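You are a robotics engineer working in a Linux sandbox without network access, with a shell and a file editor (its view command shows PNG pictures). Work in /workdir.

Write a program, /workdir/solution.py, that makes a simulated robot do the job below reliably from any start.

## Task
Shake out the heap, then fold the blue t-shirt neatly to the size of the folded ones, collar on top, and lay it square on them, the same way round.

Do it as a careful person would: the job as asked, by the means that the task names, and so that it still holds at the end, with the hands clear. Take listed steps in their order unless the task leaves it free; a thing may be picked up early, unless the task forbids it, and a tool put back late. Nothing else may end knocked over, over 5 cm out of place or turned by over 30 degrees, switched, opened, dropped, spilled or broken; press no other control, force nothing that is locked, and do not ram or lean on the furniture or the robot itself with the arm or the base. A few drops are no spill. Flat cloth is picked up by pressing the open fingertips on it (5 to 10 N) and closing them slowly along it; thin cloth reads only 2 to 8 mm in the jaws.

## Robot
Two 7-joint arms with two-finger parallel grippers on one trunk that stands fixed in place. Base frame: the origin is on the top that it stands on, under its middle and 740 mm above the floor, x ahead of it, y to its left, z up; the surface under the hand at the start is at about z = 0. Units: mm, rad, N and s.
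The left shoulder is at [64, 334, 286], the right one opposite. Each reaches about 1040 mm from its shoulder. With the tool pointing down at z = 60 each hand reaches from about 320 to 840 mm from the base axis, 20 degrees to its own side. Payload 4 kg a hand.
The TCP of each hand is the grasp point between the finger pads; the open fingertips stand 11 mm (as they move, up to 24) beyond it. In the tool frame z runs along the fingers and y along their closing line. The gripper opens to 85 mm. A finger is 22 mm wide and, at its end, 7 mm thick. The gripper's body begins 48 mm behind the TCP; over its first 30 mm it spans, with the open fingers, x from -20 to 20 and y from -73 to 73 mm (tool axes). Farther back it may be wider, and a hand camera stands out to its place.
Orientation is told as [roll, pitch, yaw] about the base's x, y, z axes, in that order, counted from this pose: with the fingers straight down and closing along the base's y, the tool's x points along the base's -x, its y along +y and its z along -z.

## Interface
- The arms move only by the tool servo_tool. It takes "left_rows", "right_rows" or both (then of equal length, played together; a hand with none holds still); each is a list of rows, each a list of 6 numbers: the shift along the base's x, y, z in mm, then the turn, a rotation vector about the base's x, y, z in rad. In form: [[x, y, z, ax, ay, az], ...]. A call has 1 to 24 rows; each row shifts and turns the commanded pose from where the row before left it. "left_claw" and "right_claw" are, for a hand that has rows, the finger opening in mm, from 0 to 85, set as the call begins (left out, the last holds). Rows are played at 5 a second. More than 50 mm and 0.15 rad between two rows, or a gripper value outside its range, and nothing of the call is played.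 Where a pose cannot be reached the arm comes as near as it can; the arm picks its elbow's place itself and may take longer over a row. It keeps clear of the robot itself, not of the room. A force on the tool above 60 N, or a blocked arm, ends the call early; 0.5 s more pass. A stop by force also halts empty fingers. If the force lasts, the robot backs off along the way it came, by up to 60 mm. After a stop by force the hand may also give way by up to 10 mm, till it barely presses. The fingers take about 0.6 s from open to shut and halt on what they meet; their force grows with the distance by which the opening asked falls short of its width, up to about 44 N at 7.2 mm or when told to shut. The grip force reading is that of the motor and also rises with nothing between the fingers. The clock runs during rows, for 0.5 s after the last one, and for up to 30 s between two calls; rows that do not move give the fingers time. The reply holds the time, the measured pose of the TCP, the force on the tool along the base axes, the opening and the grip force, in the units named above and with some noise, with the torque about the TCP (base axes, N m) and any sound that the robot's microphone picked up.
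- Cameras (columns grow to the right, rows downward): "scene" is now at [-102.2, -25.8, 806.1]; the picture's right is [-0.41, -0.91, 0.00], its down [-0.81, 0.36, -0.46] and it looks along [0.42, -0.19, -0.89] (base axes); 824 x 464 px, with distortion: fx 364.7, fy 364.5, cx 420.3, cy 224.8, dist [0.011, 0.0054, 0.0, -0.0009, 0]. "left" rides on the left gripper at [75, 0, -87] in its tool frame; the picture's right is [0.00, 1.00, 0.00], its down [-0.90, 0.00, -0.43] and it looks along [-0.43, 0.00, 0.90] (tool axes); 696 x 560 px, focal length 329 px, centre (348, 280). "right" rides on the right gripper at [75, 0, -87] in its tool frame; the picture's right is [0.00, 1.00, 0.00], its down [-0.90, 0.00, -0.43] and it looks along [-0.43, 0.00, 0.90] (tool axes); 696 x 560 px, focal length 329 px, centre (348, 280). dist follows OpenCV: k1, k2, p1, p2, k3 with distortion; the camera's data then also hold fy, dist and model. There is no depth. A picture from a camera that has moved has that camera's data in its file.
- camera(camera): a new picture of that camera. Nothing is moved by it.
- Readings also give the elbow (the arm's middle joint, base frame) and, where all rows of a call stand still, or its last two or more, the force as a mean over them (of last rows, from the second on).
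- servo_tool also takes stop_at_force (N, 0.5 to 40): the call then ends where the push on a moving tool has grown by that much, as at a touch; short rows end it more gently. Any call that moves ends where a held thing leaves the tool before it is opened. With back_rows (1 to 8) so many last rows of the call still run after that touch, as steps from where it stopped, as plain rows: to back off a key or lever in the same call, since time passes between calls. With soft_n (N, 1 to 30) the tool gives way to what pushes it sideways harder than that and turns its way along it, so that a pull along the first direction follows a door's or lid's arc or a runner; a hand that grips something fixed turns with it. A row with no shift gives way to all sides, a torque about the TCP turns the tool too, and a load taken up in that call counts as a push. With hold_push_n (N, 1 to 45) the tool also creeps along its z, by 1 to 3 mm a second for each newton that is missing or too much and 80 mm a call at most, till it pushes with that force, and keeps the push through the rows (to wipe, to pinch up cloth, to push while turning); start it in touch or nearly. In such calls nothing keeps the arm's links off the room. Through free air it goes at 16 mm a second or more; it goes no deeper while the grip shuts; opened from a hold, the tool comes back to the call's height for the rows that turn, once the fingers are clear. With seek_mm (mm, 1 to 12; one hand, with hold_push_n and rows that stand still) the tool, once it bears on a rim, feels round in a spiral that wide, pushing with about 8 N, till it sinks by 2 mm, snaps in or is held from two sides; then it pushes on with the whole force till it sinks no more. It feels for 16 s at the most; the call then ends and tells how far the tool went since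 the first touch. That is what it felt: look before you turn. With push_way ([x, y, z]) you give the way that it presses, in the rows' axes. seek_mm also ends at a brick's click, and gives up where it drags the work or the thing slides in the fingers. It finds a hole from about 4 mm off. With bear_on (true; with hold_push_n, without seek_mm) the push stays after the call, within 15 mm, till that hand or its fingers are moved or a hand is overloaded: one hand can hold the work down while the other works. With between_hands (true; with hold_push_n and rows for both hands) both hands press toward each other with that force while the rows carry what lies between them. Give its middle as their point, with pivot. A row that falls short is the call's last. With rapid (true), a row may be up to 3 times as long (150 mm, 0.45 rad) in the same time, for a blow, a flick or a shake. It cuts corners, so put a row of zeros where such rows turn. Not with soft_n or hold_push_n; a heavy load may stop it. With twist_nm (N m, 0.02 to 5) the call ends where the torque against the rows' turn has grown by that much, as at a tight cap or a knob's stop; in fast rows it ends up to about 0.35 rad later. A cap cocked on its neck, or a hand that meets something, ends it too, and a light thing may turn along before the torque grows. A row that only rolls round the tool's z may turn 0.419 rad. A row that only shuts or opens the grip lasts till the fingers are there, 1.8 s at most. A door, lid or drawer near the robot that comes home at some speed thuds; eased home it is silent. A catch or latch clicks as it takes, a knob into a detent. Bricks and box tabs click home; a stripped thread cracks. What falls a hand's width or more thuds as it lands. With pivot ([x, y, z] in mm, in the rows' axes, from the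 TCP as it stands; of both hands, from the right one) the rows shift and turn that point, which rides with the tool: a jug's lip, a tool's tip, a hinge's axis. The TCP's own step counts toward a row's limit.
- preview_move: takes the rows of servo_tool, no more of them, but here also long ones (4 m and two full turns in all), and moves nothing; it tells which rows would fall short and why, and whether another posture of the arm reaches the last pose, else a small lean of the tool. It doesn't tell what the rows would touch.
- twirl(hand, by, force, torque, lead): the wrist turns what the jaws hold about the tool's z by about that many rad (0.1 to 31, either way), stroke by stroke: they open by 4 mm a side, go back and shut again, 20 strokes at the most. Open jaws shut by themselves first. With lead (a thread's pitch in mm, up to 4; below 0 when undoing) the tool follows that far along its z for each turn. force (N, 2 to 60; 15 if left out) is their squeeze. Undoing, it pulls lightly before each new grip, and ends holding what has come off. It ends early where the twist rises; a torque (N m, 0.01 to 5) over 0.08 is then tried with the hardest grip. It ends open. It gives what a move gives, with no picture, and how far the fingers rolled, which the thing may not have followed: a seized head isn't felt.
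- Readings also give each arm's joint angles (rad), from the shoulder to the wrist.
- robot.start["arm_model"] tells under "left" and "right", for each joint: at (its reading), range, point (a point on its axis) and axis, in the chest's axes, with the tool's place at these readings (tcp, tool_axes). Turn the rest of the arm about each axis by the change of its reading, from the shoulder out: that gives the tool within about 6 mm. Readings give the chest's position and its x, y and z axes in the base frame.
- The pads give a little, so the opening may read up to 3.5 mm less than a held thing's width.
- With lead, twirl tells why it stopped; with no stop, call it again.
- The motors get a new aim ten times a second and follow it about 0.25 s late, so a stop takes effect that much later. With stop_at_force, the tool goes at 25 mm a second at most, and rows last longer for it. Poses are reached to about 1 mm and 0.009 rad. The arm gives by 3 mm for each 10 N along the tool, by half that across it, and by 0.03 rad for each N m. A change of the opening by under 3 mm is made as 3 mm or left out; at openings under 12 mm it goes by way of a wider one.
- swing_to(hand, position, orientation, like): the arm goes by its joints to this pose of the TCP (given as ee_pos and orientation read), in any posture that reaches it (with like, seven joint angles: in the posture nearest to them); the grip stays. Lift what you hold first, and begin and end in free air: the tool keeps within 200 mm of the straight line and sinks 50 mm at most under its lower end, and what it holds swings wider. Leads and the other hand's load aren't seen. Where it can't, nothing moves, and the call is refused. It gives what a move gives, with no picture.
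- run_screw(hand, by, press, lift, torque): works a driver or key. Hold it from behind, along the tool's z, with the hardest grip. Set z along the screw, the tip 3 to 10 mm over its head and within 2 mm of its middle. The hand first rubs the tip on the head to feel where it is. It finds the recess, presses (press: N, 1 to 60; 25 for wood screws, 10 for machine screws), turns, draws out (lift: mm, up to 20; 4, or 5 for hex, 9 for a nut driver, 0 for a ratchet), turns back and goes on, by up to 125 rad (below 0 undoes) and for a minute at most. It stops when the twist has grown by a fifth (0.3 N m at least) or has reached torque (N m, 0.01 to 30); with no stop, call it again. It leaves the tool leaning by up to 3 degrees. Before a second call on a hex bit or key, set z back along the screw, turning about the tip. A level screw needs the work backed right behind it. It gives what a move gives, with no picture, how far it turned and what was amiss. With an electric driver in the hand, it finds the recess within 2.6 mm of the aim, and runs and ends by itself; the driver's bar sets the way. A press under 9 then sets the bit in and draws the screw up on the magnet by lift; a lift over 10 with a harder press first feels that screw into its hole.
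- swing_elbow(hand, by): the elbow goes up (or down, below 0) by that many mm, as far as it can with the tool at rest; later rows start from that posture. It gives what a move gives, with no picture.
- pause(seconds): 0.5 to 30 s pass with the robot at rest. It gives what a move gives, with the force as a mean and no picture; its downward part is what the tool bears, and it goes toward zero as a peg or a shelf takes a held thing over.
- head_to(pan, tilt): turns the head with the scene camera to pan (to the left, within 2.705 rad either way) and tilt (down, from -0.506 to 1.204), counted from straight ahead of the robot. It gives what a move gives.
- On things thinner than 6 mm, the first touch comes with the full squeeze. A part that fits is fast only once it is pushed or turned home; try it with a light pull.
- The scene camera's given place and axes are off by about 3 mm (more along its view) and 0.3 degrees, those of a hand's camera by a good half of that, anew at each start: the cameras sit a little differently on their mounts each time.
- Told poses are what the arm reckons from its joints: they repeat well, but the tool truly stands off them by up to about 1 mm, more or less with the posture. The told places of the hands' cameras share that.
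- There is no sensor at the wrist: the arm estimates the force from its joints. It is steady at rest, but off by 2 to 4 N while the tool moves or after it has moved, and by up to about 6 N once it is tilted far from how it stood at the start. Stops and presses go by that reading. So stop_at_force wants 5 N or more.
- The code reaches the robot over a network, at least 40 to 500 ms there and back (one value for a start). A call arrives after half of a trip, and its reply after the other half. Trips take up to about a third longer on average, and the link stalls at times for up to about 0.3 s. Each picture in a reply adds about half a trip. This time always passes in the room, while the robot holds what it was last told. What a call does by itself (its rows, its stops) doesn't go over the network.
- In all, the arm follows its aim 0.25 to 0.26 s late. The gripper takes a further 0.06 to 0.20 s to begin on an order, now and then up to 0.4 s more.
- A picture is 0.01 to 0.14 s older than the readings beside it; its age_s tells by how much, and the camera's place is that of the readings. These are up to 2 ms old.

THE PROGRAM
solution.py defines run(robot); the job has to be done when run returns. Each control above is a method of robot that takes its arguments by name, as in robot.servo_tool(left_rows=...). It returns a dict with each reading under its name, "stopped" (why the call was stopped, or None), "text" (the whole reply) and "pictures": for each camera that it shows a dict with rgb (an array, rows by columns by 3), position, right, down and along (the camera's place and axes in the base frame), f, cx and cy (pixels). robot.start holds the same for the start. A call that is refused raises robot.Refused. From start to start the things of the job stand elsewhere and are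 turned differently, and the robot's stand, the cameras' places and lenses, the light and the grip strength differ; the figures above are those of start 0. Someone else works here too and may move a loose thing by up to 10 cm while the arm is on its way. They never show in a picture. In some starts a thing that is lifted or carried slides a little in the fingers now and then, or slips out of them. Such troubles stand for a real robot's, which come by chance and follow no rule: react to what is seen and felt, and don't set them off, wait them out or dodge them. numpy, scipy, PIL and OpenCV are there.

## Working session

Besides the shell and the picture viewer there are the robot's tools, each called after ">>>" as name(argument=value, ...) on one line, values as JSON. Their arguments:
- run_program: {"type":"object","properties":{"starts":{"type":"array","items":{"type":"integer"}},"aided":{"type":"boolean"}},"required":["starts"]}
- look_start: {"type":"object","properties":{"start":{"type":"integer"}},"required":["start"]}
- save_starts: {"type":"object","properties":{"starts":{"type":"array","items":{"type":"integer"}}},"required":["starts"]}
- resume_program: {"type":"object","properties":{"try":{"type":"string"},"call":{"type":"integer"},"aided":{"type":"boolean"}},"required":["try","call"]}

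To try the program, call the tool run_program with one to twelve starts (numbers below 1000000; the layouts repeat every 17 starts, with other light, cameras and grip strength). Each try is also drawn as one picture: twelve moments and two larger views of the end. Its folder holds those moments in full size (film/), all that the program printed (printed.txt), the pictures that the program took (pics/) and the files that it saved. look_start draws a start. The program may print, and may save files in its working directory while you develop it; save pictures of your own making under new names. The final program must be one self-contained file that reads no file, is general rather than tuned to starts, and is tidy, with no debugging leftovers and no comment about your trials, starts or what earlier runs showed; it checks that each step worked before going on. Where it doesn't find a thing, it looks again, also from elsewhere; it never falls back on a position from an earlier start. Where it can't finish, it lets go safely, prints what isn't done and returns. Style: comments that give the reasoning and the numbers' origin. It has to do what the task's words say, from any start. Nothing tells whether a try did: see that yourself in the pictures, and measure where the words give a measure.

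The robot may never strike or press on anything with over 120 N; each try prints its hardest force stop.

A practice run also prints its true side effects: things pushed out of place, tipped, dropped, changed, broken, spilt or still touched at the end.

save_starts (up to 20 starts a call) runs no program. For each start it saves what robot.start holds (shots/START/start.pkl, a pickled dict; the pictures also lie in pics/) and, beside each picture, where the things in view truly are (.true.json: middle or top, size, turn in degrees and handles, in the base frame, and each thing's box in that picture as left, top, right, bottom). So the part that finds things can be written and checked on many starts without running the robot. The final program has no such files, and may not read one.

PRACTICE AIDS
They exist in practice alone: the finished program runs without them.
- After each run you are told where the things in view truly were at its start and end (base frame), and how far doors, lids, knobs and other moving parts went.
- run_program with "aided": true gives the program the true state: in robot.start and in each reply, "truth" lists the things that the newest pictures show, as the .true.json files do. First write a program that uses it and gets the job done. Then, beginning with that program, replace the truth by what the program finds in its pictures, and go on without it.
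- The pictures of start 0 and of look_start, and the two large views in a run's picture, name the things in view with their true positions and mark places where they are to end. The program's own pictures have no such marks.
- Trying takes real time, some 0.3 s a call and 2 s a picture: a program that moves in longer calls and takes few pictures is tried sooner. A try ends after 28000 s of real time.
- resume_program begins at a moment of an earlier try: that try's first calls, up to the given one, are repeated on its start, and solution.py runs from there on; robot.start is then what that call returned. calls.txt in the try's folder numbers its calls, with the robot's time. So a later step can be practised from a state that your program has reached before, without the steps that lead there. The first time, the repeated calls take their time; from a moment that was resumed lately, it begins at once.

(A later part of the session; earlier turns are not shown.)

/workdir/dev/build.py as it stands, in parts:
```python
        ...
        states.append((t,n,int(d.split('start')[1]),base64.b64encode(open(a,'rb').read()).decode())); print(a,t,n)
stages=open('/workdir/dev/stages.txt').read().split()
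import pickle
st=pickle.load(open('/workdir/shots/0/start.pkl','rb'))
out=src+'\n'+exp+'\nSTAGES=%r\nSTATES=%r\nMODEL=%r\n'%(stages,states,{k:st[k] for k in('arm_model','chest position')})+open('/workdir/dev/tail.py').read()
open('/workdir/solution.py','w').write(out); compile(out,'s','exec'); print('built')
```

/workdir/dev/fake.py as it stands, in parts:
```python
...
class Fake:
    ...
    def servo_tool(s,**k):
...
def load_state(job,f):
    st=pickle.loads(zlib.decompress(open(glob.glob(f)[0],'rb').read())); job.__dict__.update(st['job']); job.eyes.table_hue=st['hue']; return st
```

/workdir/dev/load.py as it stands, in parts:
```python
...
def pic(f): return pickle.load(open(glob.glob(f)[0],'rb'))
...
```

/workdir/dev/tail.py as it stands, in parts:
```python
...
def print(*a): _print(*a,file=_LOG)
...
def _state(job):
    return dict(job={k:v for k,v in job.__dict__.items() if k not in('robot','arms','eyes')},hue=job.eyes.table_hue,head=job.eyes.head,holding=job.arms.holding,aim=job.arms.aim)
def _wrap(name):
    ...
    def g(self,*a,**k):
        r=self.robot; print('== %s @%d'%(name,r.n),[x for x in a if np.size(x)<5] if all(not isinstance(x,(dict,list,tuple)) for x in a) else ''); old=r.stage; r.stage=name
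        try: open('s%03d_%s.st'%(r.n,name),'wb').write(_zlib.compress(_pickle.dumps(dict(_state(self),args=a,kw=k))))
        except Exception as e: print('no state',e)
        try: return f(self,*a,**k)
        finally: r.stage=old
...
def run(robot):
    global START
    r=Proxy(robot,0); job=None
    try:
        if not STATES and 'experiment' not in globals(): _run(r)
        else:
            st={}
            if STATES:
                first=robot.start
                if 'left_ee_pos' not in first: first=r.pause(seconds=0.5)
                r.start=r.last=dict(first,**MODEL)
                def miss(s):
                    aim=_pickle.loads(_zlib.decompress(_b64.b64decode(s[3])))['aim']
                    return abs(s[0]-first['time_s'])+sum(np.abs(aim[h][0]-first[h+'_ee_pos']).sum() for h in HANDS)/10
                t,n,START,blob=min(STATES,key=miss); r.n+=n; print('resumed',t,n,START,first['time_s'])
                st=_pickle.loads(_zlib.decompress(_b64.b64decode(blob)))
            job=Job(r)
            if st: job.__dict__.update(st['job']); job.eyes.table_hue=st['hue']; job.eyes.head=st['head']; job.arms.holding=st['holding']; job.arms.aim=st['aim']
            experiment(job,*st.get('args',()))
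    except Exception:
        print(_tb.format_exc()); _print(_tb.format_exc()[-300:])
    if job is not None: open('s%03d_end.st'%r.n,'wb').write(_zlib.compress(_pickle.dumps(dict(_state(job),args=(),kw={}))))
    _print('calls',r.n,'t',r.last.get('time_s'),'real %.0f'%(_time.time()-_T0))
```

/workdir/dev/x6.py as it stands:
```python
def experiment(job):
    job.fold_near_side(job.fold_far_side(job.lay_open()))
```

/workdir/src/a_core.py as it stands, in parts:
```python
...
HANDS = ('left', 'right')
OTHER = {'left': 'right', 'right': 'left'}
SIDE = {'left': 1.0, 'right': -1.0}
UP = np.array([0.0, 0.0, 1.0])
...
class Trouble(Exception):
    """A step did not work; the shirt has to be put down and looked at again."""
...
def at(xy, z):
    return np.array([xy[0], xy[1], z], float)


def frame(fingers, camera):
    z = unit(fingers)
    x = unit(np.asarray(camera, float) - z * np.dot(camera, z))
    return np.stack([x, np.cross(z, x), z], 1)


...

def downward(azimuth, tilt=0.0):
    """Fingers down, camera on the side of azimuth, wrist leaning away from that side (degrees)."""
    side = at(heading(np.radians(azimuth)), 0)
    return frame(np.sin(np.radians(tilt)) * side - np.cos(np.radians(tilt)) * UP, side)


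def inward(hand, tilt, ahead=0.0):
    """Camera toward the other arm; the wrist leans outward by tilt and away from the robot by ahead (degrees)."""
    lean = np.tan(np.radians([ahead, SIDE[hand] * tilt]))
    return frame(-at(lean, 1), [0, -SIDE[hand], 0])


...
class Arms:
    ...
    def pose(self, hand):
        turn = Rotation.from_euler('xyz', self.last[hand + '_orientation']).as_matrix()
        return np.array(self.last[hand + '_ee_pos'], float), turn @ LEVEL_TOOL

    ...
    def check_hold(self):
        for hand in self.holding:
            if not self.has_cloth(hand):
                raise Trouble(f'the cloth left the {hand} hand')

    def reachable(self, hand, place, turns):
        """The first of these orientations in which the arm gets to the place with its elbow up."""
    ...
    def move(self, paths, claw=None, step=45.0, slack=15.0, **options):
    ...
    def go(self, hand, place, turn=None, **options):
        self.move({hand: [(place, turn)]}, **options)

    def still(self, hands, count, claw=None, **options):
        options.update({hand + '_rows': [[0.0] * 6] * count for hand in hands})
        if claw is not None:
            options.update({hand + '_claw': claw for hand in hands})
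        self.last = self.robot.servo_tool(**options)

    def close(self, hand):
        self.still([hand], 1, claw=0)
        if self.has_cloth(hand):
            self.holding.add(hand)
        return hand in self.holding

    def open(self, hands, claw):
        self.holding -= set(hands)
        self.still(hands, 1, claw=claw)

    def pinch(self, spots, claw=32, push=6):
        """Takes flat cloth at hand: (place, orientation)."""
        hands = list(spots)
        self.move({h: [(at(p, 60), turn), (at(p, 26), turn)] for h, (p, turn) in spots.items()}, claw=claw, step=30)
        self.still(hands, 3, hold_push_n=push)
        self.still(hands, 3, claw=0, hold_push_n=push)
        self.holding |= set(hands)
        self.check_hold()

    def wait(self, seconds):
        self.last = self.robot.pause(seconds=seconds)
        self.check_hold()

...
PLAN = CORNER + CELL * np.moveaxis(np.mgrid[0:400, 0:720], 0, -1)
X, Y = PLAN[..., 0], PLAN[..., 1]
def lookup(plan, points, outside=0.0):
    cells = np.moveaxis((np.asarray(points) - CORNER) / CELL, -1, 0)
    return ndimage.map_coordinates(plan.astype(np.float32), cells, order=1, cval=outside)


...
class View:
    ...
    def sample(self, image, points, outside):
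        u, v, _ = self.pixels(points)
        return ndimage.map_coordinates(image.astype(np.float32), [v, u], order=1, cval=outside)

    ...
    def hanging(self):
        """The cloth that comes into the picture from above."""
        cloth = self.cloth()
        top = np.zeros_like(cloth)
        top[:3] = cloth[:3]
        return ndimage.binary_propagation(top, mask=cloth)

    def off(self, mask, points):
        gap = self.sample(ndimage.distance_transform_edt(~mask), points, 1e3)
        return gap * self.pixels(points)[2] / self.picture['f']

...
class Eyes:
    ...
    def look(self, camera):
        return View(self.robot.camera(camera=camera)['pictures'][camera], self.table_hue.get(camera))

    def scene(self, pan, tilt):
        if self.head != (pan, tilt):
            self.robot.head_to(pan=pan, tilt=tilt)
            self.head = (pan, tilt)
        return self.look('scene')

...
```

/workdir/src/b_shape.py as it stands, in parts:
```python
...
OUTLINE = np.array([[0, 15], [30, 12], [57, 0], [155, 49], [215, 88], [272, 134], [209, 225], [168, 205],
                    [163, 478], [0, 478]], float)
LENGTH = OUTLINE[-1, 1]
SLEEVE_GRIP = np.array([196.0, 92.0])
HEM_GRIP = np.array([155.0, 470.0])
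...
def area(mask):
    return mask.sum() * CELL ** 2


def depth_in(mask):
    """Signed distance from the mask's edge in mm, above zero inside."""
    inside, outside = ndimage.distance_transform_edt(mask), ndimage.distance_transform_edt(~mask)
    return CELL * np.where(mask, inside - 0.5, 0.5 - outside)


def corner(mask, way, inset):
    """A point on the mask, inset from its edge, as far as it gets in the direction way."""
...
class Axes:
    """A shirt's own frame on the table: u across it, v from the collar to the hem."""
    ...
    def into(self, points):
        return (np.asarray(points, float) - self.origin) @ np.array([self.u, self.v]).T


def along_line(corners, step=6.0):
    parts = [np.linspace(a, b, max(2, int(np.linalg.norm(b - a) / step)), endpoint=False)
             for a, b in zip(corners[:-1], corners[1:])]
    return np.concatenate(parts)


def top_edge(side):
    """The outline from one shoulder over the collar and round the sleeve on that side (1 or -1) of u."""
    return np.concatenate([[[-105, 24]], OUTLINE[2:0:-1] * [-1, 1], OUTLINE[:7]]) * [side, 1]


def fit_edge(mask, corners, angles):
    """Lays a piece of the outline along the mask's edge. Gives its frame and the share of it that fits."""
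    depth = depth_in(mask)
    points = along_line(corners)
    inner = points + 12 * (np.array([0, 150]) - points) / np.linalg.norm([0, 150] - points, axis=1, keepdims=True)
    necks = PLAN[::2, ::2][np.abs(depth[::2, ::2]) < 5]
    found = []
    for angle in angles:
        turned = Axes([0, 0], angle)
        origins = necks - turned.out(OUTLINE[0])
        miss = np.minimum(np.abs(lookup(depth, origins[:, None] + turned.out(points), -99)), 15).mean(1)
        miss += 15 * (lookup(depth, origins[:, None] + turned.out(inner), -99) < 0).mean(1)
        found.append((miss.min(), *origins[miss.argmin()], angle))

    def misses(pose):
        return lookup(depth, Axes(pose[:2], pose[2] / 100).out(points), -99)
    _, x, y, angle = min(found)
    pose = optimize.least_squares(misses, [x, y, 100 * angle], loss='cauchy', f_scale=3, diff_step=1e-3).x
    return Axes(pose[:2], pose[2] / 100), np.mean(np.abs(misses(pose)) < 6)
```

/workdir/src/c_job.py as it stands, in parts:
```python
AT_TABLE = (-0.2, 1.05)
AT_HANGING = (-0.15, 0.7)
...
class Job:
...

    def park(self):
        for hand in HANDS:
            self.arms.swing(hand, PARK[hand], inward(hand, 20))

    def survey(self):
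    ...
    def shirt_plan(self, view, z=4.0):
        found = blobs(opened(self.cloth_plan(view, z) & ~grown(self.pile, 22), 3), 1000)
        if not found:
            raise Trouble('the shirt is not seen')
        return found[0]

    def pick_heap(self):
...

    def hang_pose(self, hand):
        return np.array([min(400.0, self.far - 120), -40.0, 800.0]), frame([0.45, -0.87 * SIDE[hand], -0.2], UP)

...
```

View /tmp/a.png

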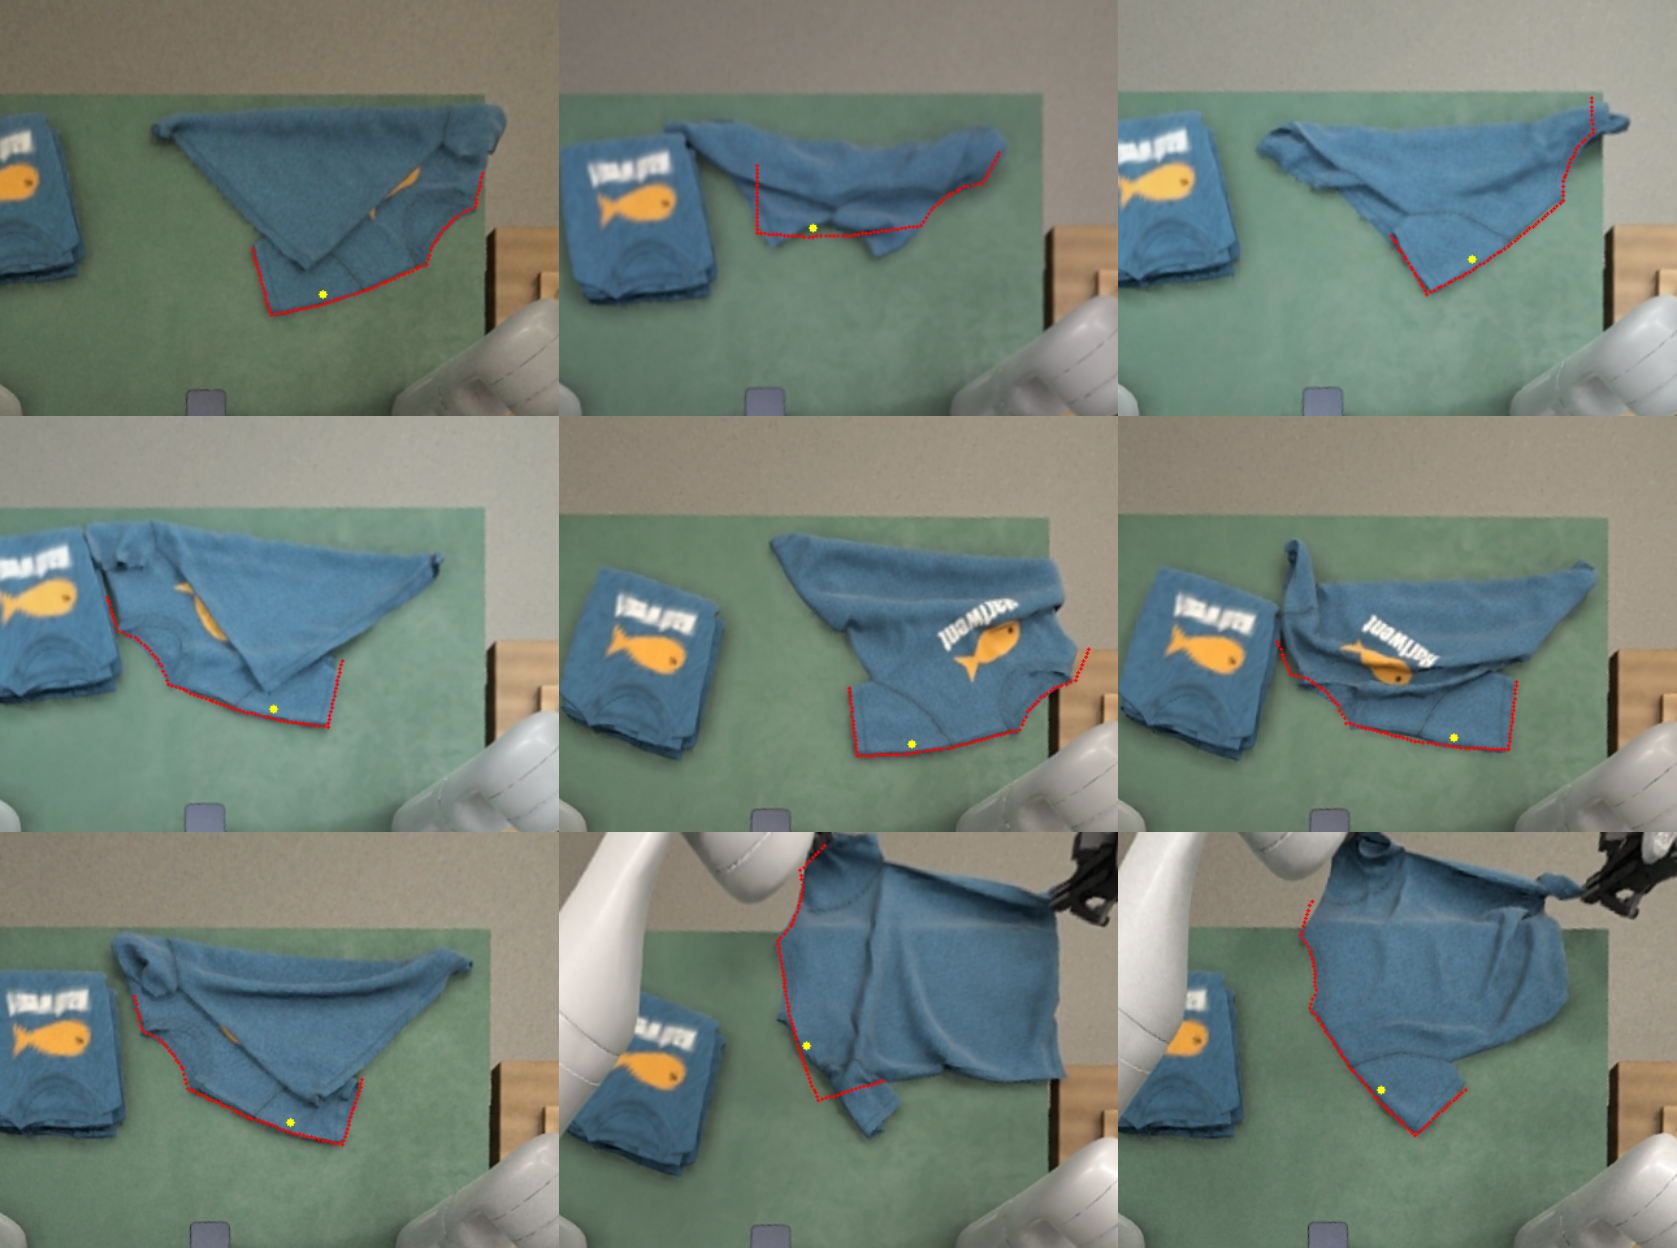

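```bash
cd /workdir && python3 - <<'E'
s=open('src/b_shape.py').read()
a=s.index('def top_edge')
s=s[:a]+'''def top_edge(side):
    """The outline from one shoulder over the collar and round the sleeve on that side (1 or -1) of u."""
    return along_line(np.concatenate([[[-105, 24]], OUTLINE[2:0:-1] * [-1, 1], OUTLINE[:7]]) * [side, 1])


COLLAR_EDGE = along_line(np.concatenate([[[-140, 42]], OUTLINE[2:0:-1] * [-1, 1], OUTLINE[:3], [[95, 19]]]), 3.0)
NEAR_EDGE = along_line(np.array([[-167, 250], [-163, LENGTH], [60, LENGTH]]))


def fit_edge(mask, points, angles, necks):
    """Lays points of the outline along the mask's edge. Gives their frame and how far each one misses it."""
    depth = depth_in(mask)
    inner = points + 12 * (np.array([0, 150]) - points) / np.linalg.norm([0, 150] - points, axis=1, keepdims=True)
    necks = PLAN[::2, ::2][((np.abs(depth) < 5) & necks)[::2, ::2]]
    if not len(necks):
        raise Trouble('the collar is not seen')
    found = []
    for angle in np.radians(angles):
        turned = Axes([0, 0], angle)
        origins = necks - turned.out(OUTLINE[0])
        miss = np.minimum(np.abs(lookup(depth, origins[:, None] + turned.out(points), -99)), 15).mean(1)
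        miss += 15 * (lookup(depth, origins[:, None] + turned.out(inner), -99) < 0).mean(1)
        found.append((miss.min(), *origins[miss.argmin()], 100 * angle))
    rough = np.array(min(found)[1:])

    def placed(shift):
        return Axes((rough + shift)[:2], (rough + shift)[2] / 100)

    def misses(shift):
        return lookup(depth, placed(shift).out(points), -99)
    shift = optimize.least_squares(misses, np.ones(3), loss='cauchy', f_scale=3, diff_step=0.1).x
    return placed(shift), misses(shift)


'''
open('src/b_shape.py','w').write(s)

s=open('src/a_core.py').read()
a=s.index('    def pinch(self'); b=s.index('    def wait(self')
s=s[:a]+'''    def upright(self, hand, spot, azimuth):
        """How to stand over a spot with both fingertips level and the camera about at azimuth (degrees)."""
        options = sorted(((yaw, tilt) for yaw in range(-90, 91, 15) for tilt in range(-45, 46, 3)),
                         key=lambda o: abs(o[0]) + abs(o[1] - 9))
        turns = np.array([downward(azimuth + yaw, tilt) for yaw, tilt in options])
        return self.reachable(hand, at(spot, 26), turns)

    def pinch(self, spots, claw=32, push=6):
        """Takes flat cloth at hand: (place, azimuth of the camera)."""
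        hands = list(spots)
        turns = {h: self.upright(h, p, azimuth) for h, (p, azimuth) in spots.items()}
        self.move({h: [(at(p, 110), turns[h]), (at(p, 60), turns[h]), (at(p, 42), turns[h]), (at(p, 28), turns[h])]
                   for h, (p, _) in spots.items()}, claw=claw)
        self.still(hands, 3, hold_push_n=push, push_way=[0, 0, -1])
        self.still(hands, 3, claw=0, hold_push_n=push, push_way=[0, 0, -1])
        self.holding |= set(hands)
        self.check_hold()

'''+s[b:]
s=s.replace('''def downward(''','''def bearing(way):
    return np.degrees(np.arctan2(way[1], way[0]))


def downward(''')
open('src/a_core.py','w').write(s)

s=open('src/c_job.py').read()
a=s.index('    def hang_pose')
s=s[:a]+'''    def hang_pose(self, hand, ahead=0.45):
        return np.array([min(400.0, self.far - 120), -40.0, 860.0]), frame([ahead, -0.87 * SIDE[hand], -0.2], UP)

    def shake(self, way):
        rows = [(k * np.r_[way, 0, 0, 0]).tolist() for k in (-1, 0, 1, 0, -1, 0, 1, 0)]
        self.arms.last = self.robot.servo_tool(rapid=True, **{h + '_rows': rows for h in self.arms.holding})
        self.arms.check_hold()

    def lowest_tip(self, views, top):
        points = np.moveaxis(np.mgrid[-170:171:4, -170:171:4, -620:-150:3], 0, -1).reshape(-1, 3) + top
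        for view, cloth, margin in views:
            points = points[view.off(cloth, points) < margin]
        if len(points) < 50:
            raise Trouble('the hanging shirt is not seen')
        low = np.sort(points[:, 2])[5]
        lowest = points[points[:, 2] <= low + 3.5]
        seed = lowest[np.argmin(np.linalg.norm(lowest - lowest.mean(0), axis=1))]
        tip = points[(points[:, 2] < low + 10) & (np.linalg.norm(points[:, :2] - seed[:2], axis=1) < 35)]
        print('tip', tip.mean(0).round(), low, 'spread', np.ptp(tip, axis=0), len(tip))
        return at(tip.mean(0), low + 2)

    def take_lowest(self, holder, depth):
        arms, eyes, free = self.arms, self.eyes, OTHER[holder]
        top, out = arms.place(holder), np.array([0, SIDE[free], 0])
        views = []

        def look_from(place):
            arms.go(free, place - 62 * UP, frame(0.15 * UP - out, UP), claw=85)
            view = eyes.look(free)
            views.insert(0, (view, view.hanging(), 1.5))
        view = eyes.scene(*AT_HANGING)
        sheet = np.moveaxis(np.mgrid[0:1, -100:101:5, -620:-150:4], 0, -1).reshape(-1, 3) + top
        seen = sheet[view.off(view.hanging(), sheet) < 1]
        if len(seen) < 20:
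            raise Trouble('the hanging shirt is not seen')
        for ahead in (130, -30):
            look_from(at(top, np.sort(seen[:, 2])[3] + 20) + 250 * out + [ahead, 0, 0])
        view = eyes.scene(*AT_HANGING)
        views.append((view, view.cloth(), 8))
        look_from(self.lowest_tip(views, top) + 130 * out)
        tip = self.lowest_tip(views, top)
        turn = frame(0.3 * UP - out, UP)
        grasp = tip + depth * UP + 3 * turn[:, 2]
        arms.move({free: [(grasp - 90 * turn[:, 2], turn), (grasp, turn)]}, step=30)
        if not arms.close(free):
            arms.open([free], 85)
            arms.go(free, grasp + 150 * out)
            return None
        return np.linalg.norm(top - grasp)

    def wait_pose(self, hand):
        return at(self.hang_pose(hand)[0], 420) + [100, SIDE[hand] * 290, 0], frame([0.2, -SIDE[hand], 0], UP)

    def hand_over(self, old, length):
        arms, new = self.arms, OTHER[old]
        span = max(0.7 * length, 200)
        level = at(self.hang_pose(new)[0], 620) + [0, SIDE[new] * 0.3 * span, 0]
        aside = level + [0, SIDE[old] * span, -40]
        arms.move({new: [(level, frame([0.2, -SIDE[new], -0.2], UP))],
                   old: [(aside, frame([0.4, -SIDE[old], -0.5], UP))]})
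        self.hang_from(new)

    def hang_from(self, holder):
        arms, free = self.arms, OTHER[holder]
        if free in arms.holding:
            arms.open([free], 85)
            place, turn = arms.pose(free)
            arms.go(free, place - 70 * turn[:, 2])
        arms.move({holder: [self.hang_pose(holder)], free: [self.wait_pose(free)]})

    def shake_out(self, holder):
        """Hand over hand to the lowest tip, until two opposite tips are held."""
        misses = 0
        for _ in range(8):
            self.shake([0, 0, 90])
            length = self.take_lowest(holder, 10 + 6 * min(misses, 2))
            print('length', length)
            if length is None:
                misses += 1
                self.arms.go(holder, *self.hang_pose(holder, (0.45, 1.4, 0.0)[misses % 3]))
            elif length > 440:
                return length
            else:
                self.hand_over(holder, length)
                holder, misses = OTHER[holder], 0
        raise Trouble('the shirt stays tangled')

    def lay_diagonal(self, span):
        arms = self.arms
        left = np.clip(Y[self.pile].min() - 30, self.right + span - 50, self.right + span + 20)

        def both(x, z, tilt, ahead=0):
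            return {'left': [([x, left, max(z, 80)], inward('left', tilt, ahead))],
                    'right': [([x, left - span, z], inward('right', tilt, ahead))]}
        arms.move(both(420, 500, 55))
        self.shake([0, 0, 70])
        end = self.far - 85
        start = max(end - 330, 200)
        legs = both(start, 380, 45, 15), both(start + 50, 270, 40), both(end, 40, 35)
        arms.move({h: sum((leg[h] for leg in legs), []) for h in HANDS})
        self.let_go(['left'], 50)
        self.park(['left'])

    def take_sleeve(self):
        """The left hand pinches the laid shirt's free sleeve. Says whether the right one holds the hem."""
        shirt = self.shirt_plan(self.eyes.scene(*AT_TABLE))
        fits = []
        for side in (1, -1):
            axes, misses = fit_edge(shirt, top_edge(side), 90 + side * np.arange(10, 80, 4), X < self.far)
            fits.append((np.mean(np.abs(misses) < 6), side, axes))
        share, side, axes = max(fits)
        print('diagonal', share, side, axes.origin, np.degrees(axes.angle), area(shirt))
        if share > 0.7:
            spot = axes.out(SLEEVE_GRIP * [side, 1])
            azimuth = bearing(-side * (axes.out([215 * side, 88]) - axes.out([155 * side, 49])) * [-1, 1] * [-1, 1])
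        else:
            spot, azimuth = corner(shirt & (Y > self.right + 6), [-1, 0], 12), -90
        self.arms.pinch({'left': (spot, azimuth)})
        self.arms.go('left', at(spot, 150))
        return share > 0.7 and side < 0 and area(shirt) > 80000

    def hold_side(self):
        """Holds the shirt up by sleeve and hem; says whether its back is toward the robot."""
        arms = self.arms
        arms.move({'left': [([400, -50, 400], inward('left', 35)), ([400, 30, 570], inward('left', 45))],
                   'right': [([430, -380, 380], inward('right', 30)), ([400, -345, 535], inward('right', 40))]})
        self.shake([0, 0, 60])
        view = self.eyes.scene(*AT_HANGING)
        sheet = np.moveaxis(np.mgrid[400:401, -300:60:4, 200:500:4], 0, -1).reshape(-1, 3)
        printed = (view.sample(view.printed(), sheet, 0) > 0.5).sum() * 16
        print('printed', printed)
        return printed < 1000

    def lay_open(self):
        arms = self.arms
        middle = self.far - 25 - self.width / 2
        collar = min(Y[self.pile].min() - 15, self.right + LENGTH + 35)
        sleeve, hem = collar - SLEEVE_GRIP[1], collar - HEM_GRIP[1]
        # x and z of the sleeve hand, then of the hem hand
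        stations = [(130, 530, 195, 495), (135, 475, 195, 440), (190, 440, 205, 400), (290, 340, 250, 300),
                    (middle + SLEEVE_GRIP[0] - 30, 40, middle + HEM_GRIP[0] - 30, 40)]
        paths = {h: [] for h in HANDS}
        for k, (xl, zl, xr, zr) in enumerate(stations):
            share = k / (len(stations) - 1)
            paths['left'].append(([xl, sleeve, zl], inward('left', 40 - 20 * share, 10 - 20 * share)))
            paths['right'].append(([xr, hem, zr], inward('right', 35 - 25 * share, 25 - 35 * share)))
        arms.move(paths)
        for _ in range(3):
            shirt = self.shirt_plan(self.eyes.scene(*AT_TABLE))
            near_neck = np.linalg.norm(PLAN - [middle - 10, collar - 25], axis=2) < 65
            axes, misses = fit_edge(shirt, np.r_[COLLAR_EDGE, NEAR_EDGE], np.arange(-16, 17, 4), near_neck)
            room = self.far - 20 - max(axes.out([[self.width / 2, 0], [self.width / 2, LENGTH]])[:, 0])
            print('laid', axes.origin, np.degrees(axes.angle), 'room', room, 'collar', np.mean(np.abs(misses[:len(COLLAR_EDGE)]) < 6),
                  'near', misses[len(COLLAR_EDGE):][::5].round())
            if room < 12:
                break
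            arms.move({h: [(arms.place(h) + [room, 0, 0], None)] for h in HANDS})
        return axes if room > -15 and np.mean(np.abs(misses[len(COLLAR_EDGE):]) < 30) > 0.9 else None

    def fold_path(self, hand, axes, line, length, turns):
        """Carries the held point over the fold line u = line, to lie that length beyond it."""
        u, v = axes.into(self.arms.place(hand)[:2])
        land = line - np.sign(line) * (length - 6)
        arc = [(0.25, 0.5), (0.5, 0.62), (0.75, 0.5), (1.0, 0.0)]
        return [(at(axes.out([u + k * (land - u), v]), 34 + lift * length), turns(k)) for k, lift in arc]

    def fold_far_side(self, axes):
        arms, line = self.arms, self.width / 2
        grips = {'left': SLEEVE_GRIP[0], 'right': HEM_GRIP[0]}
        arms.move({h: self.fold_path(h, axes, line, grips[h] - line, lambda k: inward(h, 15, -10 + 25 * k)) for h in HANDS})
        self.eyes.scene(*AT_TABLE)
        self.let_go(HANDS)
        return axes

    def let_go(self, hands, claw=28):
        arms = self.arms
        arms.open(hands, claw)
        arms.move({h: [(arms.place(h) - 30 * arms.pose(h)[1][:, 2], None), (arms.place(h) + 130 * UP, None)]
                   for h in hands})

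    def fold_near_side(self, axes):
        arms, line = self.arms, -self.width / 2
        view = self.eyes.scene(*AT_TABLE)
        shirt = self.shirt_plan(view) & (Y > self.right + 4)
        v = axes.into(PLAN)[..., 1]
        spots = {'left': corner(shirt & (v < 260), -axes.u - 0.3 * axes.v, 13),
                 'right': corner(shirt & (v > 300), -axes.u + axes.v, 13)}
        print('near', spots, [axes.into(p) for p in spots.values()])
        arms.pinch({h: (spots[h], bearing(SIDE[h] * axes.v)) for h in HANDS})
        turns = {h: arms.pose(h)[1] for h in HANDS}
        over = Rotation.from_rotvec(at(axes.v, 0) * np.radians(20))
        arms.move({h: self.fold_path(h, axes, line, line - axes.into(spots[h])[0],
                                     lambda k: Rotation.from_rotvec(k * over.as_rotvec()).as_matrix() @ turns[h]) for h in HANDS})
        self.eyes.scene(*AT_TABLE)
        self.let_go(HANDS)
        self.park()
        self.eyes.scene(*AT_TABLE)

    def open_out(self, holder):
        for _ in range(4):
            self.hang_from(holder)
            self.lay_diagonal(self.shake_out(holder))
            holder = 'left'
            if self.take_sleeve():
                self.hold_side()
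                axes = self.lay_open()
                if axes is not None:
                    return axes
                self.hold_side()
        raise Trouble('the shirt would not come round')


def run(robot):
    job = Job(robot)
    job.survey()
    axes = job.open_out(job.pick_heap())
    job.fold_near_side(job.fold_far_side(axes))
'''
s=s.replace("""    def park(self):
        for hand in HANDS:""","""    def park(self, hands=HANDS):
        for hand in hands:""")
s=s.replace("""            azimuth = bearing(-side * (axes.out([215 * side, 88]) - axes.out([155 * side, 49])) * [-1, 1] * [-1, 1])
""","""            azimuth = bearing(side * (axes.out([155 * side, 49]) - axes.out([215 * side, 88])))
""")
open('src/c_job.py','w').write(s)
s=open('dev/tail.py').read()
s=s.replace("dict(_state(self),args=a,kw=k)","dict(_state(self),args=[('AXES',x.origin,x.angle) if isinstance(x,Axes) else x for x in a],kw=k)")
s=s.replace("experiment(job,*st.get('args',()))","experiment(job,*[Axes(*x[1:]) if isinstance(x,tuple) and x[0]=='AXES' else x for x in st.get('args',())])")
s=s.replace("[x for x in a if np.size(x)<5] if all(not isinstance(x,(dict,list,tuple)) for x in a) else ''","[x for x in a if isinstance(x,(str,float,int))]")
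open('dev/tail.py','w').write(s)
open('dev/stages.txt','w').write('survey pick_heap take_lowest hand_over lay_diagonal take_sleeve hold_side lay_open fold_far_side fold_near_side')
E
cat > /tmp/t.py <<'E'
exec(open('/workdir/dev/fake.py').read())
for far,right,ymin in ((552,-434,64),(500,-380,262),(508,-374,130)):
    print('----',far)
    job=Job(Fake()); job.robot.verbose=False; load_state(job,'/workdir/runs/019_start6/s129*'); job.far,job.right=far,right; job.pile=(Y>ymin)&(Y<ymin+200)&(X>200)&(X<400)
    job.park(); a=job.arms
    a.go('left',[230,-200,250],frame([0.1,-0.5,-0.85],UP)); job.hang_from('left')
    for holder,z in (('left',560),('right',300),('left',280)):
        free=OTHER[holder]; out=np.array([0,SIDE[free],0]); top=a.place(holder)
        for p in (at(top,z)+250*out+[130,0,0],at(top,z)+250*out+[-30,0,0],at(top,z)+130*out): a.go(free,p-62*UP,frame(0.15*UP-out,UP))
        print(a.pose(free)[1][:,2]*100)
        turn=frame(0.3*UP-out,UP); a.move({free:[(at(top,z)-90*turn[:,2],turn),(at(top,z),turn)]}); a.holding=set(HANDS)
        if z>280: job.hand_over(holder,860-z)
    for k in (1.4,0): a.go('left',*job.hang_pose('left',k))
    job.lay_diagonal(560)
    for spot,az in (([250,-130],-100),([230,-170],-70)):
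        a.pinch({'left':(np.array(spot),az)}); print(a.pose('left')[1][:,2]*100,bearing(a.pose('left')[1][:,0])); a.go('left',at(spot,150))
    job.eyes.scene=lambda *a:View(pic('/workdir/runs/021_start12/p088*'),job.eyes.table_hue['scene'])
    job.hold_side(); 
    try: job.lay_open()
    except Trouble as e: print(e)
    ax=Axes([far-130,min(ymin-15,right+513)],0); job.fold_far_side(ax)
    spots={'left':ax.out([-250,134]),'right':ax.out([-150,465])}
    a.pinch({h: (spots[h], bearing(SIDE[h] * ax.v)) for h in HANDS}); print([(a.place(h),a.pose(h)[1][:,2]*100,bearing(a.pose(h)[1][:,0])) for h in HANDS])
E
python3 /tmp/t.py
```

```text
---- 552
[ 5.1 99.  13.5]
   l 5 [530. 210. 238.] fingers [  0. -99.  15.] q [-0.2  1.1  0.2  1.6 -1.4  2.   2.8] sw -11 gap 571 LIMIT [6] e 0.00
   l 4 [370. 210. 238.] fingers [  0. -99.  15.] q [-0.7  1.  -0.2  2.1 -1.   1.6  3.1] sw 10 gap 654 LIMIT [6 7] e 0.00
   l 3 [400.  90. 238.] fingers [  0. -99.  15.] q [-0.6  1.1 -0.5  2.1 -1.2  1.2  3.1] sw 30 gap 598 LIMIT [7] e 0.00
[  0.  -98.9  14.8]
   l 4 [400. -40. 300.] fingers [  0. -96.  29.] q [-0.6  1.8 -1.5  2.1 -1.2  0.2  3.1] sw 97 gap 495 LIMIT [7] e 0.01
   l 9 [400.  78. 620.] fingers [ 19. -96. -19.] q [-0.7  1.1 -2.5  1.7 -2.2 -1.   3. ] sw 123 gap 407 LIMIT [7] e 0.00
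[ 0.  98.9 14.8]
   r 4 [400. -40. 280.] fingers [ 0. 96. 29.] q [-0.7  1.4 -0.9  2.2 -1.3  0.9  3.1] sw -57 gap 557 LIMIT [7] e 0.00
   l 8 [400. -40. 860.] fingers [  9. -98. -17.] q [ 0.2  0.7 -2.9  0.6 -1.5 -1.6  3.1] sw 164 gap 505 LIMIT [7] e 0.20
   l 13 [420.  76. 500.] fingers [ -0. -82. -57.] q [-0.1  1.4 -3.   1.5 -1.7 -2.   3. ] sw 169 gap 472 LIMIT [7] e 0.00
   l 19 [467.  76.  80.] fingers [  0. -57. -82.] q [-0.4  1.9 -2.1  1.9 -1.5 -1.6  3.1] sw 126 gap 462 LIMIT [6 7] e 0.24
   l 1 [467.  76.  80.] fingers [  0. -57. -82.] q [-0.4  1.9 -2.1  1.9 -1.5 -1.6  3.1] sw 126 gap 540 LIMIT [7] e 0.00
   l 4 [467.  76. 210.] fingers [  0. -57. -82.] q [-0.4  1.6 -2.3  1.8 -1.7 -1.6  3. ] sw 125 gap 559 LIMIT [7] e 0.00
[ -2.7 -15.4 -98.8] -100.00000519758986
[  5.4 -14.7 -98.8] -70.00007737488609
printed 0
   r 24 [ 487. -419.   92.] fingers [ 14.  19. -97.] q [-0.8  0.7 -0.6  1.9  0.2  0.6  1.7] sw -22 gap 142 LIMIT [6] e 0.00
laid [481.3  33. ] 11.246301995615623 room -146.51080421553138 collar 0.8072289156626506 near [  0.  -2.  -9. -16. -25. -42. -61. -85. -95. -88. -83. -81. -80. -59. -43.]
[(array([172., -85.,  28.]), array([  0. , -15.7, -98.8]), np.float64(-89.99922924850881)), (array([ 271.9, -416. ,   28. ]), array([  0. ,  40.7, -91.4]), np.float64(89.94727057719261))]
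---- 500
[ 7.8 98.6 14.8]
   l 6 [480. 250. 420.] fingers [ 20. -98.   0.] q [-0.2  0.5  0.5  1.9 -1.4  2.   2.5] sw -14 gap 391 LIMIT [6] e 0.00
   l 5 [510. 210. 238.] fingers [  0. -99.  15.] q [-0.2  1.1  0.3  1.7 -1.4  2.   2.8] sw -12 gap 560 LIMIT [6] e 0.00
   l 4 [350. 210. 238.] fingers [  0. -99.  15.] q [-0.8  1.  -0.3  2.2 -0.9  1.5  3.1] sw 14 gap 646 LIMIT [6 7] e 0.00
   l 3 [380.  90. 238.] fingers [  0. -99.  15.] q [-0.7  1.2 -0.7  2.2 -1.2  1.1  3.1] sw 39 gap 586 LIMIT [7] e 0.00
[  0.  -98.9  14.8]
   l 4 [380. -40. 300.] fingers [  0. -96.  29.] q [-0.6  2.  -1.6  2.2 -1.2  0.1  3.1] sw 108 gap 479 LIMIT [7] e 0.00
   r 4 [ 348. -370.  607.] fingers [ 69.  51. -52.] q [-1.6 -0.2 -0.3  1.6 -1.1  2.   1.8] sw 10 gap 488 LIMIT [6] e 0.00
[ 0.1 98.9 14.8]
   r 4 [380. -40. 280.] fingers [ 0. 96. 29.] q [-0.8  1.5 -1.1  2.2 -1.2  0.7  3.1] sw -68 gap 546 LIMIT [7] e 0.00
   l 8 [380. -40. 860.] fingers [  3. -98. -18.] q [ 0.2  0.7 -3.   0.6 -1.5 -1.6  3.1] sw 168 gap 496 LIMIT [7] e 0.21
   l 11 [420. 200. 500.] fingers [ -0. -82. -57.] q [-0.3  1.4 -3.   1.5 -2.  -2.   3.1] sw 174 gap 472 LIMIT [3 6 7] e 0.02
   l 8 [420. 199. 502.] fingers [ -0. -82. -57.] q [-0.3  1.4 -3.   1.5 -2.  -2.   3.1] sw 174 gap 609 LIMIT [3 6 7] e 0.00
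   l 16 [415. 199.  82.] fingers [ -0. -58. -81.] q [-0.5  2.2 -2.6  2.1 -1.6 -2.   3.1] sw 154 gap 538 LIMIT [2 3 6 7] e 0.27
   l 1 [416. 192.  87.] fingers [  0. -60. -80.] q [-0.5  2.2 -2.6  2.1 -1.6 -2.   3.1] sw 154 gap 538 LIMIT [2 6 7] e 0.00
   l 4 [416. 192. 217.] fingers [  0. -60. -80.] q [-0.4  1.8 -2.7  2.  -1.9 -2.   2.8] sw 152 gap 558 LIMIT [6 7] e 0.00
[ -2.7 -15.4 -98.8] -100.00000519758986
[  5.4 -14.7 -98.8] -70.00007737488609
printed 0
   r 24 [ 467. -337.   69.] fingers [ 15.  18. -97.] q [-0.5  0.6 -0.5  2.1  0.2  0.4  1.6] sw -17 gap 243 LIMIT [6] e 0.01
the collar is not seen
[(array([120.,  -1.,  28.]), array([  0. , -15.6, -98.8]), np.float64(-89.99961600399834)), (array([ 220. , -332.1,   28. ]), array([-18.2,  68.3, -70.7]), np.float64(104.94174209774319))]
---- 508
[ 4.5 99.1 12.2]
   l 6 [488. 250. 420.] fingers [ 20. -98.   0.] q [-0.2  0.6  0.5  1.9 -1.4  2.   2.5] sw -14 gap 391 LIMIT [6] e 0.00
   l 5 [518. 210. 238.] fingers [  0. -99.  15.] q [-0.2  1.1  0.3  1.7 -1.4  2.   2.8] sw -12 gap 561 LIMIT [6] e 0.00
   l 4 [358. 210. 238.] fingers [  0. -99.  15.] q [-0.7  1.  -0.2  2.1 -1.   1.5  3.1] sw 13 gap 649 LIMIT [6 7] e 0.00
   l 3 [388.  90. 238.] fingers [  0. -99.  15.] q [-0.7  1.2 -0.6  2.2 -1.2  1.1  3.1] sw 36 gap 591 LIMIT [7] e 0.00
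[  0.  -98.9  14.8]
   l 4 [388. -40. 300.] fingers [  0. -96.  29.] q [-0.6  1.9 -1.5  2.2 -1.2  0.1  3.1] sw 104 gap 485 LIMIT [7] e 0.00
   l 9 [388.  78. 620.] fingers [ 19. -96. -19.] q [-0.7  1.2 -2.6  1.7 -2.1 -1.   3. ] sw 126 gap 407 LIMIT [7] e 0.00
   r 4 [ 358. -371.  608.] fingers [ 70.  57. -44.] q [-1.7 -0.2 -0.3  1.6 -1.2  2.   1.8] sw 9 gap 500 LIMIT [6] e 0.00
[ 0.  98.9 14.8]
   r 4 [388. -40. 280.] fingers [ 0. 96. 29.] q [-0.7  1.5 -1.   2.2 -1.2  0.8  3.1] sw -64 gap 550 LIMIT [7] e 0.00
   l 8 [388. -40. 860.] fingers [  7. -98. -19.] q [ 0.2  0.7 -2.9  0.6 -1.5 -1.6  3.1] sw 165 gap 501 LIMIT [7] e 0.20
   l 12 [420. 136. 500.] fingers [ -0. -82. -57.] q [-0.2  1.4 -3.   1.5 -1.8 -2.   3. ] sw 173 gap 472 LIMIT [3 6] e 0.00
   l 8 [420. 136. 500.] fingers [ -0. -82. -57.] q [-0.2  1.4 -3.   1.5 -1.8 -2.   3. ] sw 173 gap 604 LIMIT [3 6] e 0.00
   l 16 [423. 136.  80.] fingers [ -0. -57. -82.] q [-0.4  2.1 -2.5  2.1 -1.5 -2.   3.1] sw 148 gap 513 LIMIT [3 6 7] e 0.20
   l 1 [423. 136.  80.] fingers [  0. -57. -82.] q [-0.4  2.1 -2.5  2.1 -1.5 -2.   3.1] sw 148 gap 540 LIMIT [7] e 0.00
   l 4 [423. 136. 210.] fingers [  0. -57. -82.] q [-0.3  1.8 -2.6  2.  -1.8 -2.   2.9] sw 147 gap 559 LIMIT [7] e 0.00
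[ -2.7 -15.4 -98.8] -100.00000519758986
[  5.4 -14.7 -98.8] -70.00007737488609
printed 0
   r 24 [ 446. -353.   98.] fingers [ 14.  20. -97.] q [-0.7  0.5 -0.6  2.1  0.2  0.5  1.6] sw -18 gap 220 LIMIT [6] e 0.01
the collar is not seen
[(array([128., -19.,  28.]), array([  0. , -15.7, -98.8]), np.float64(-89.99974521955305)), (array([ 227.9, -350. ,   28. ]), array([-16.3,  60.8, -77.7]), np.float64(104.92731335575444))]
```

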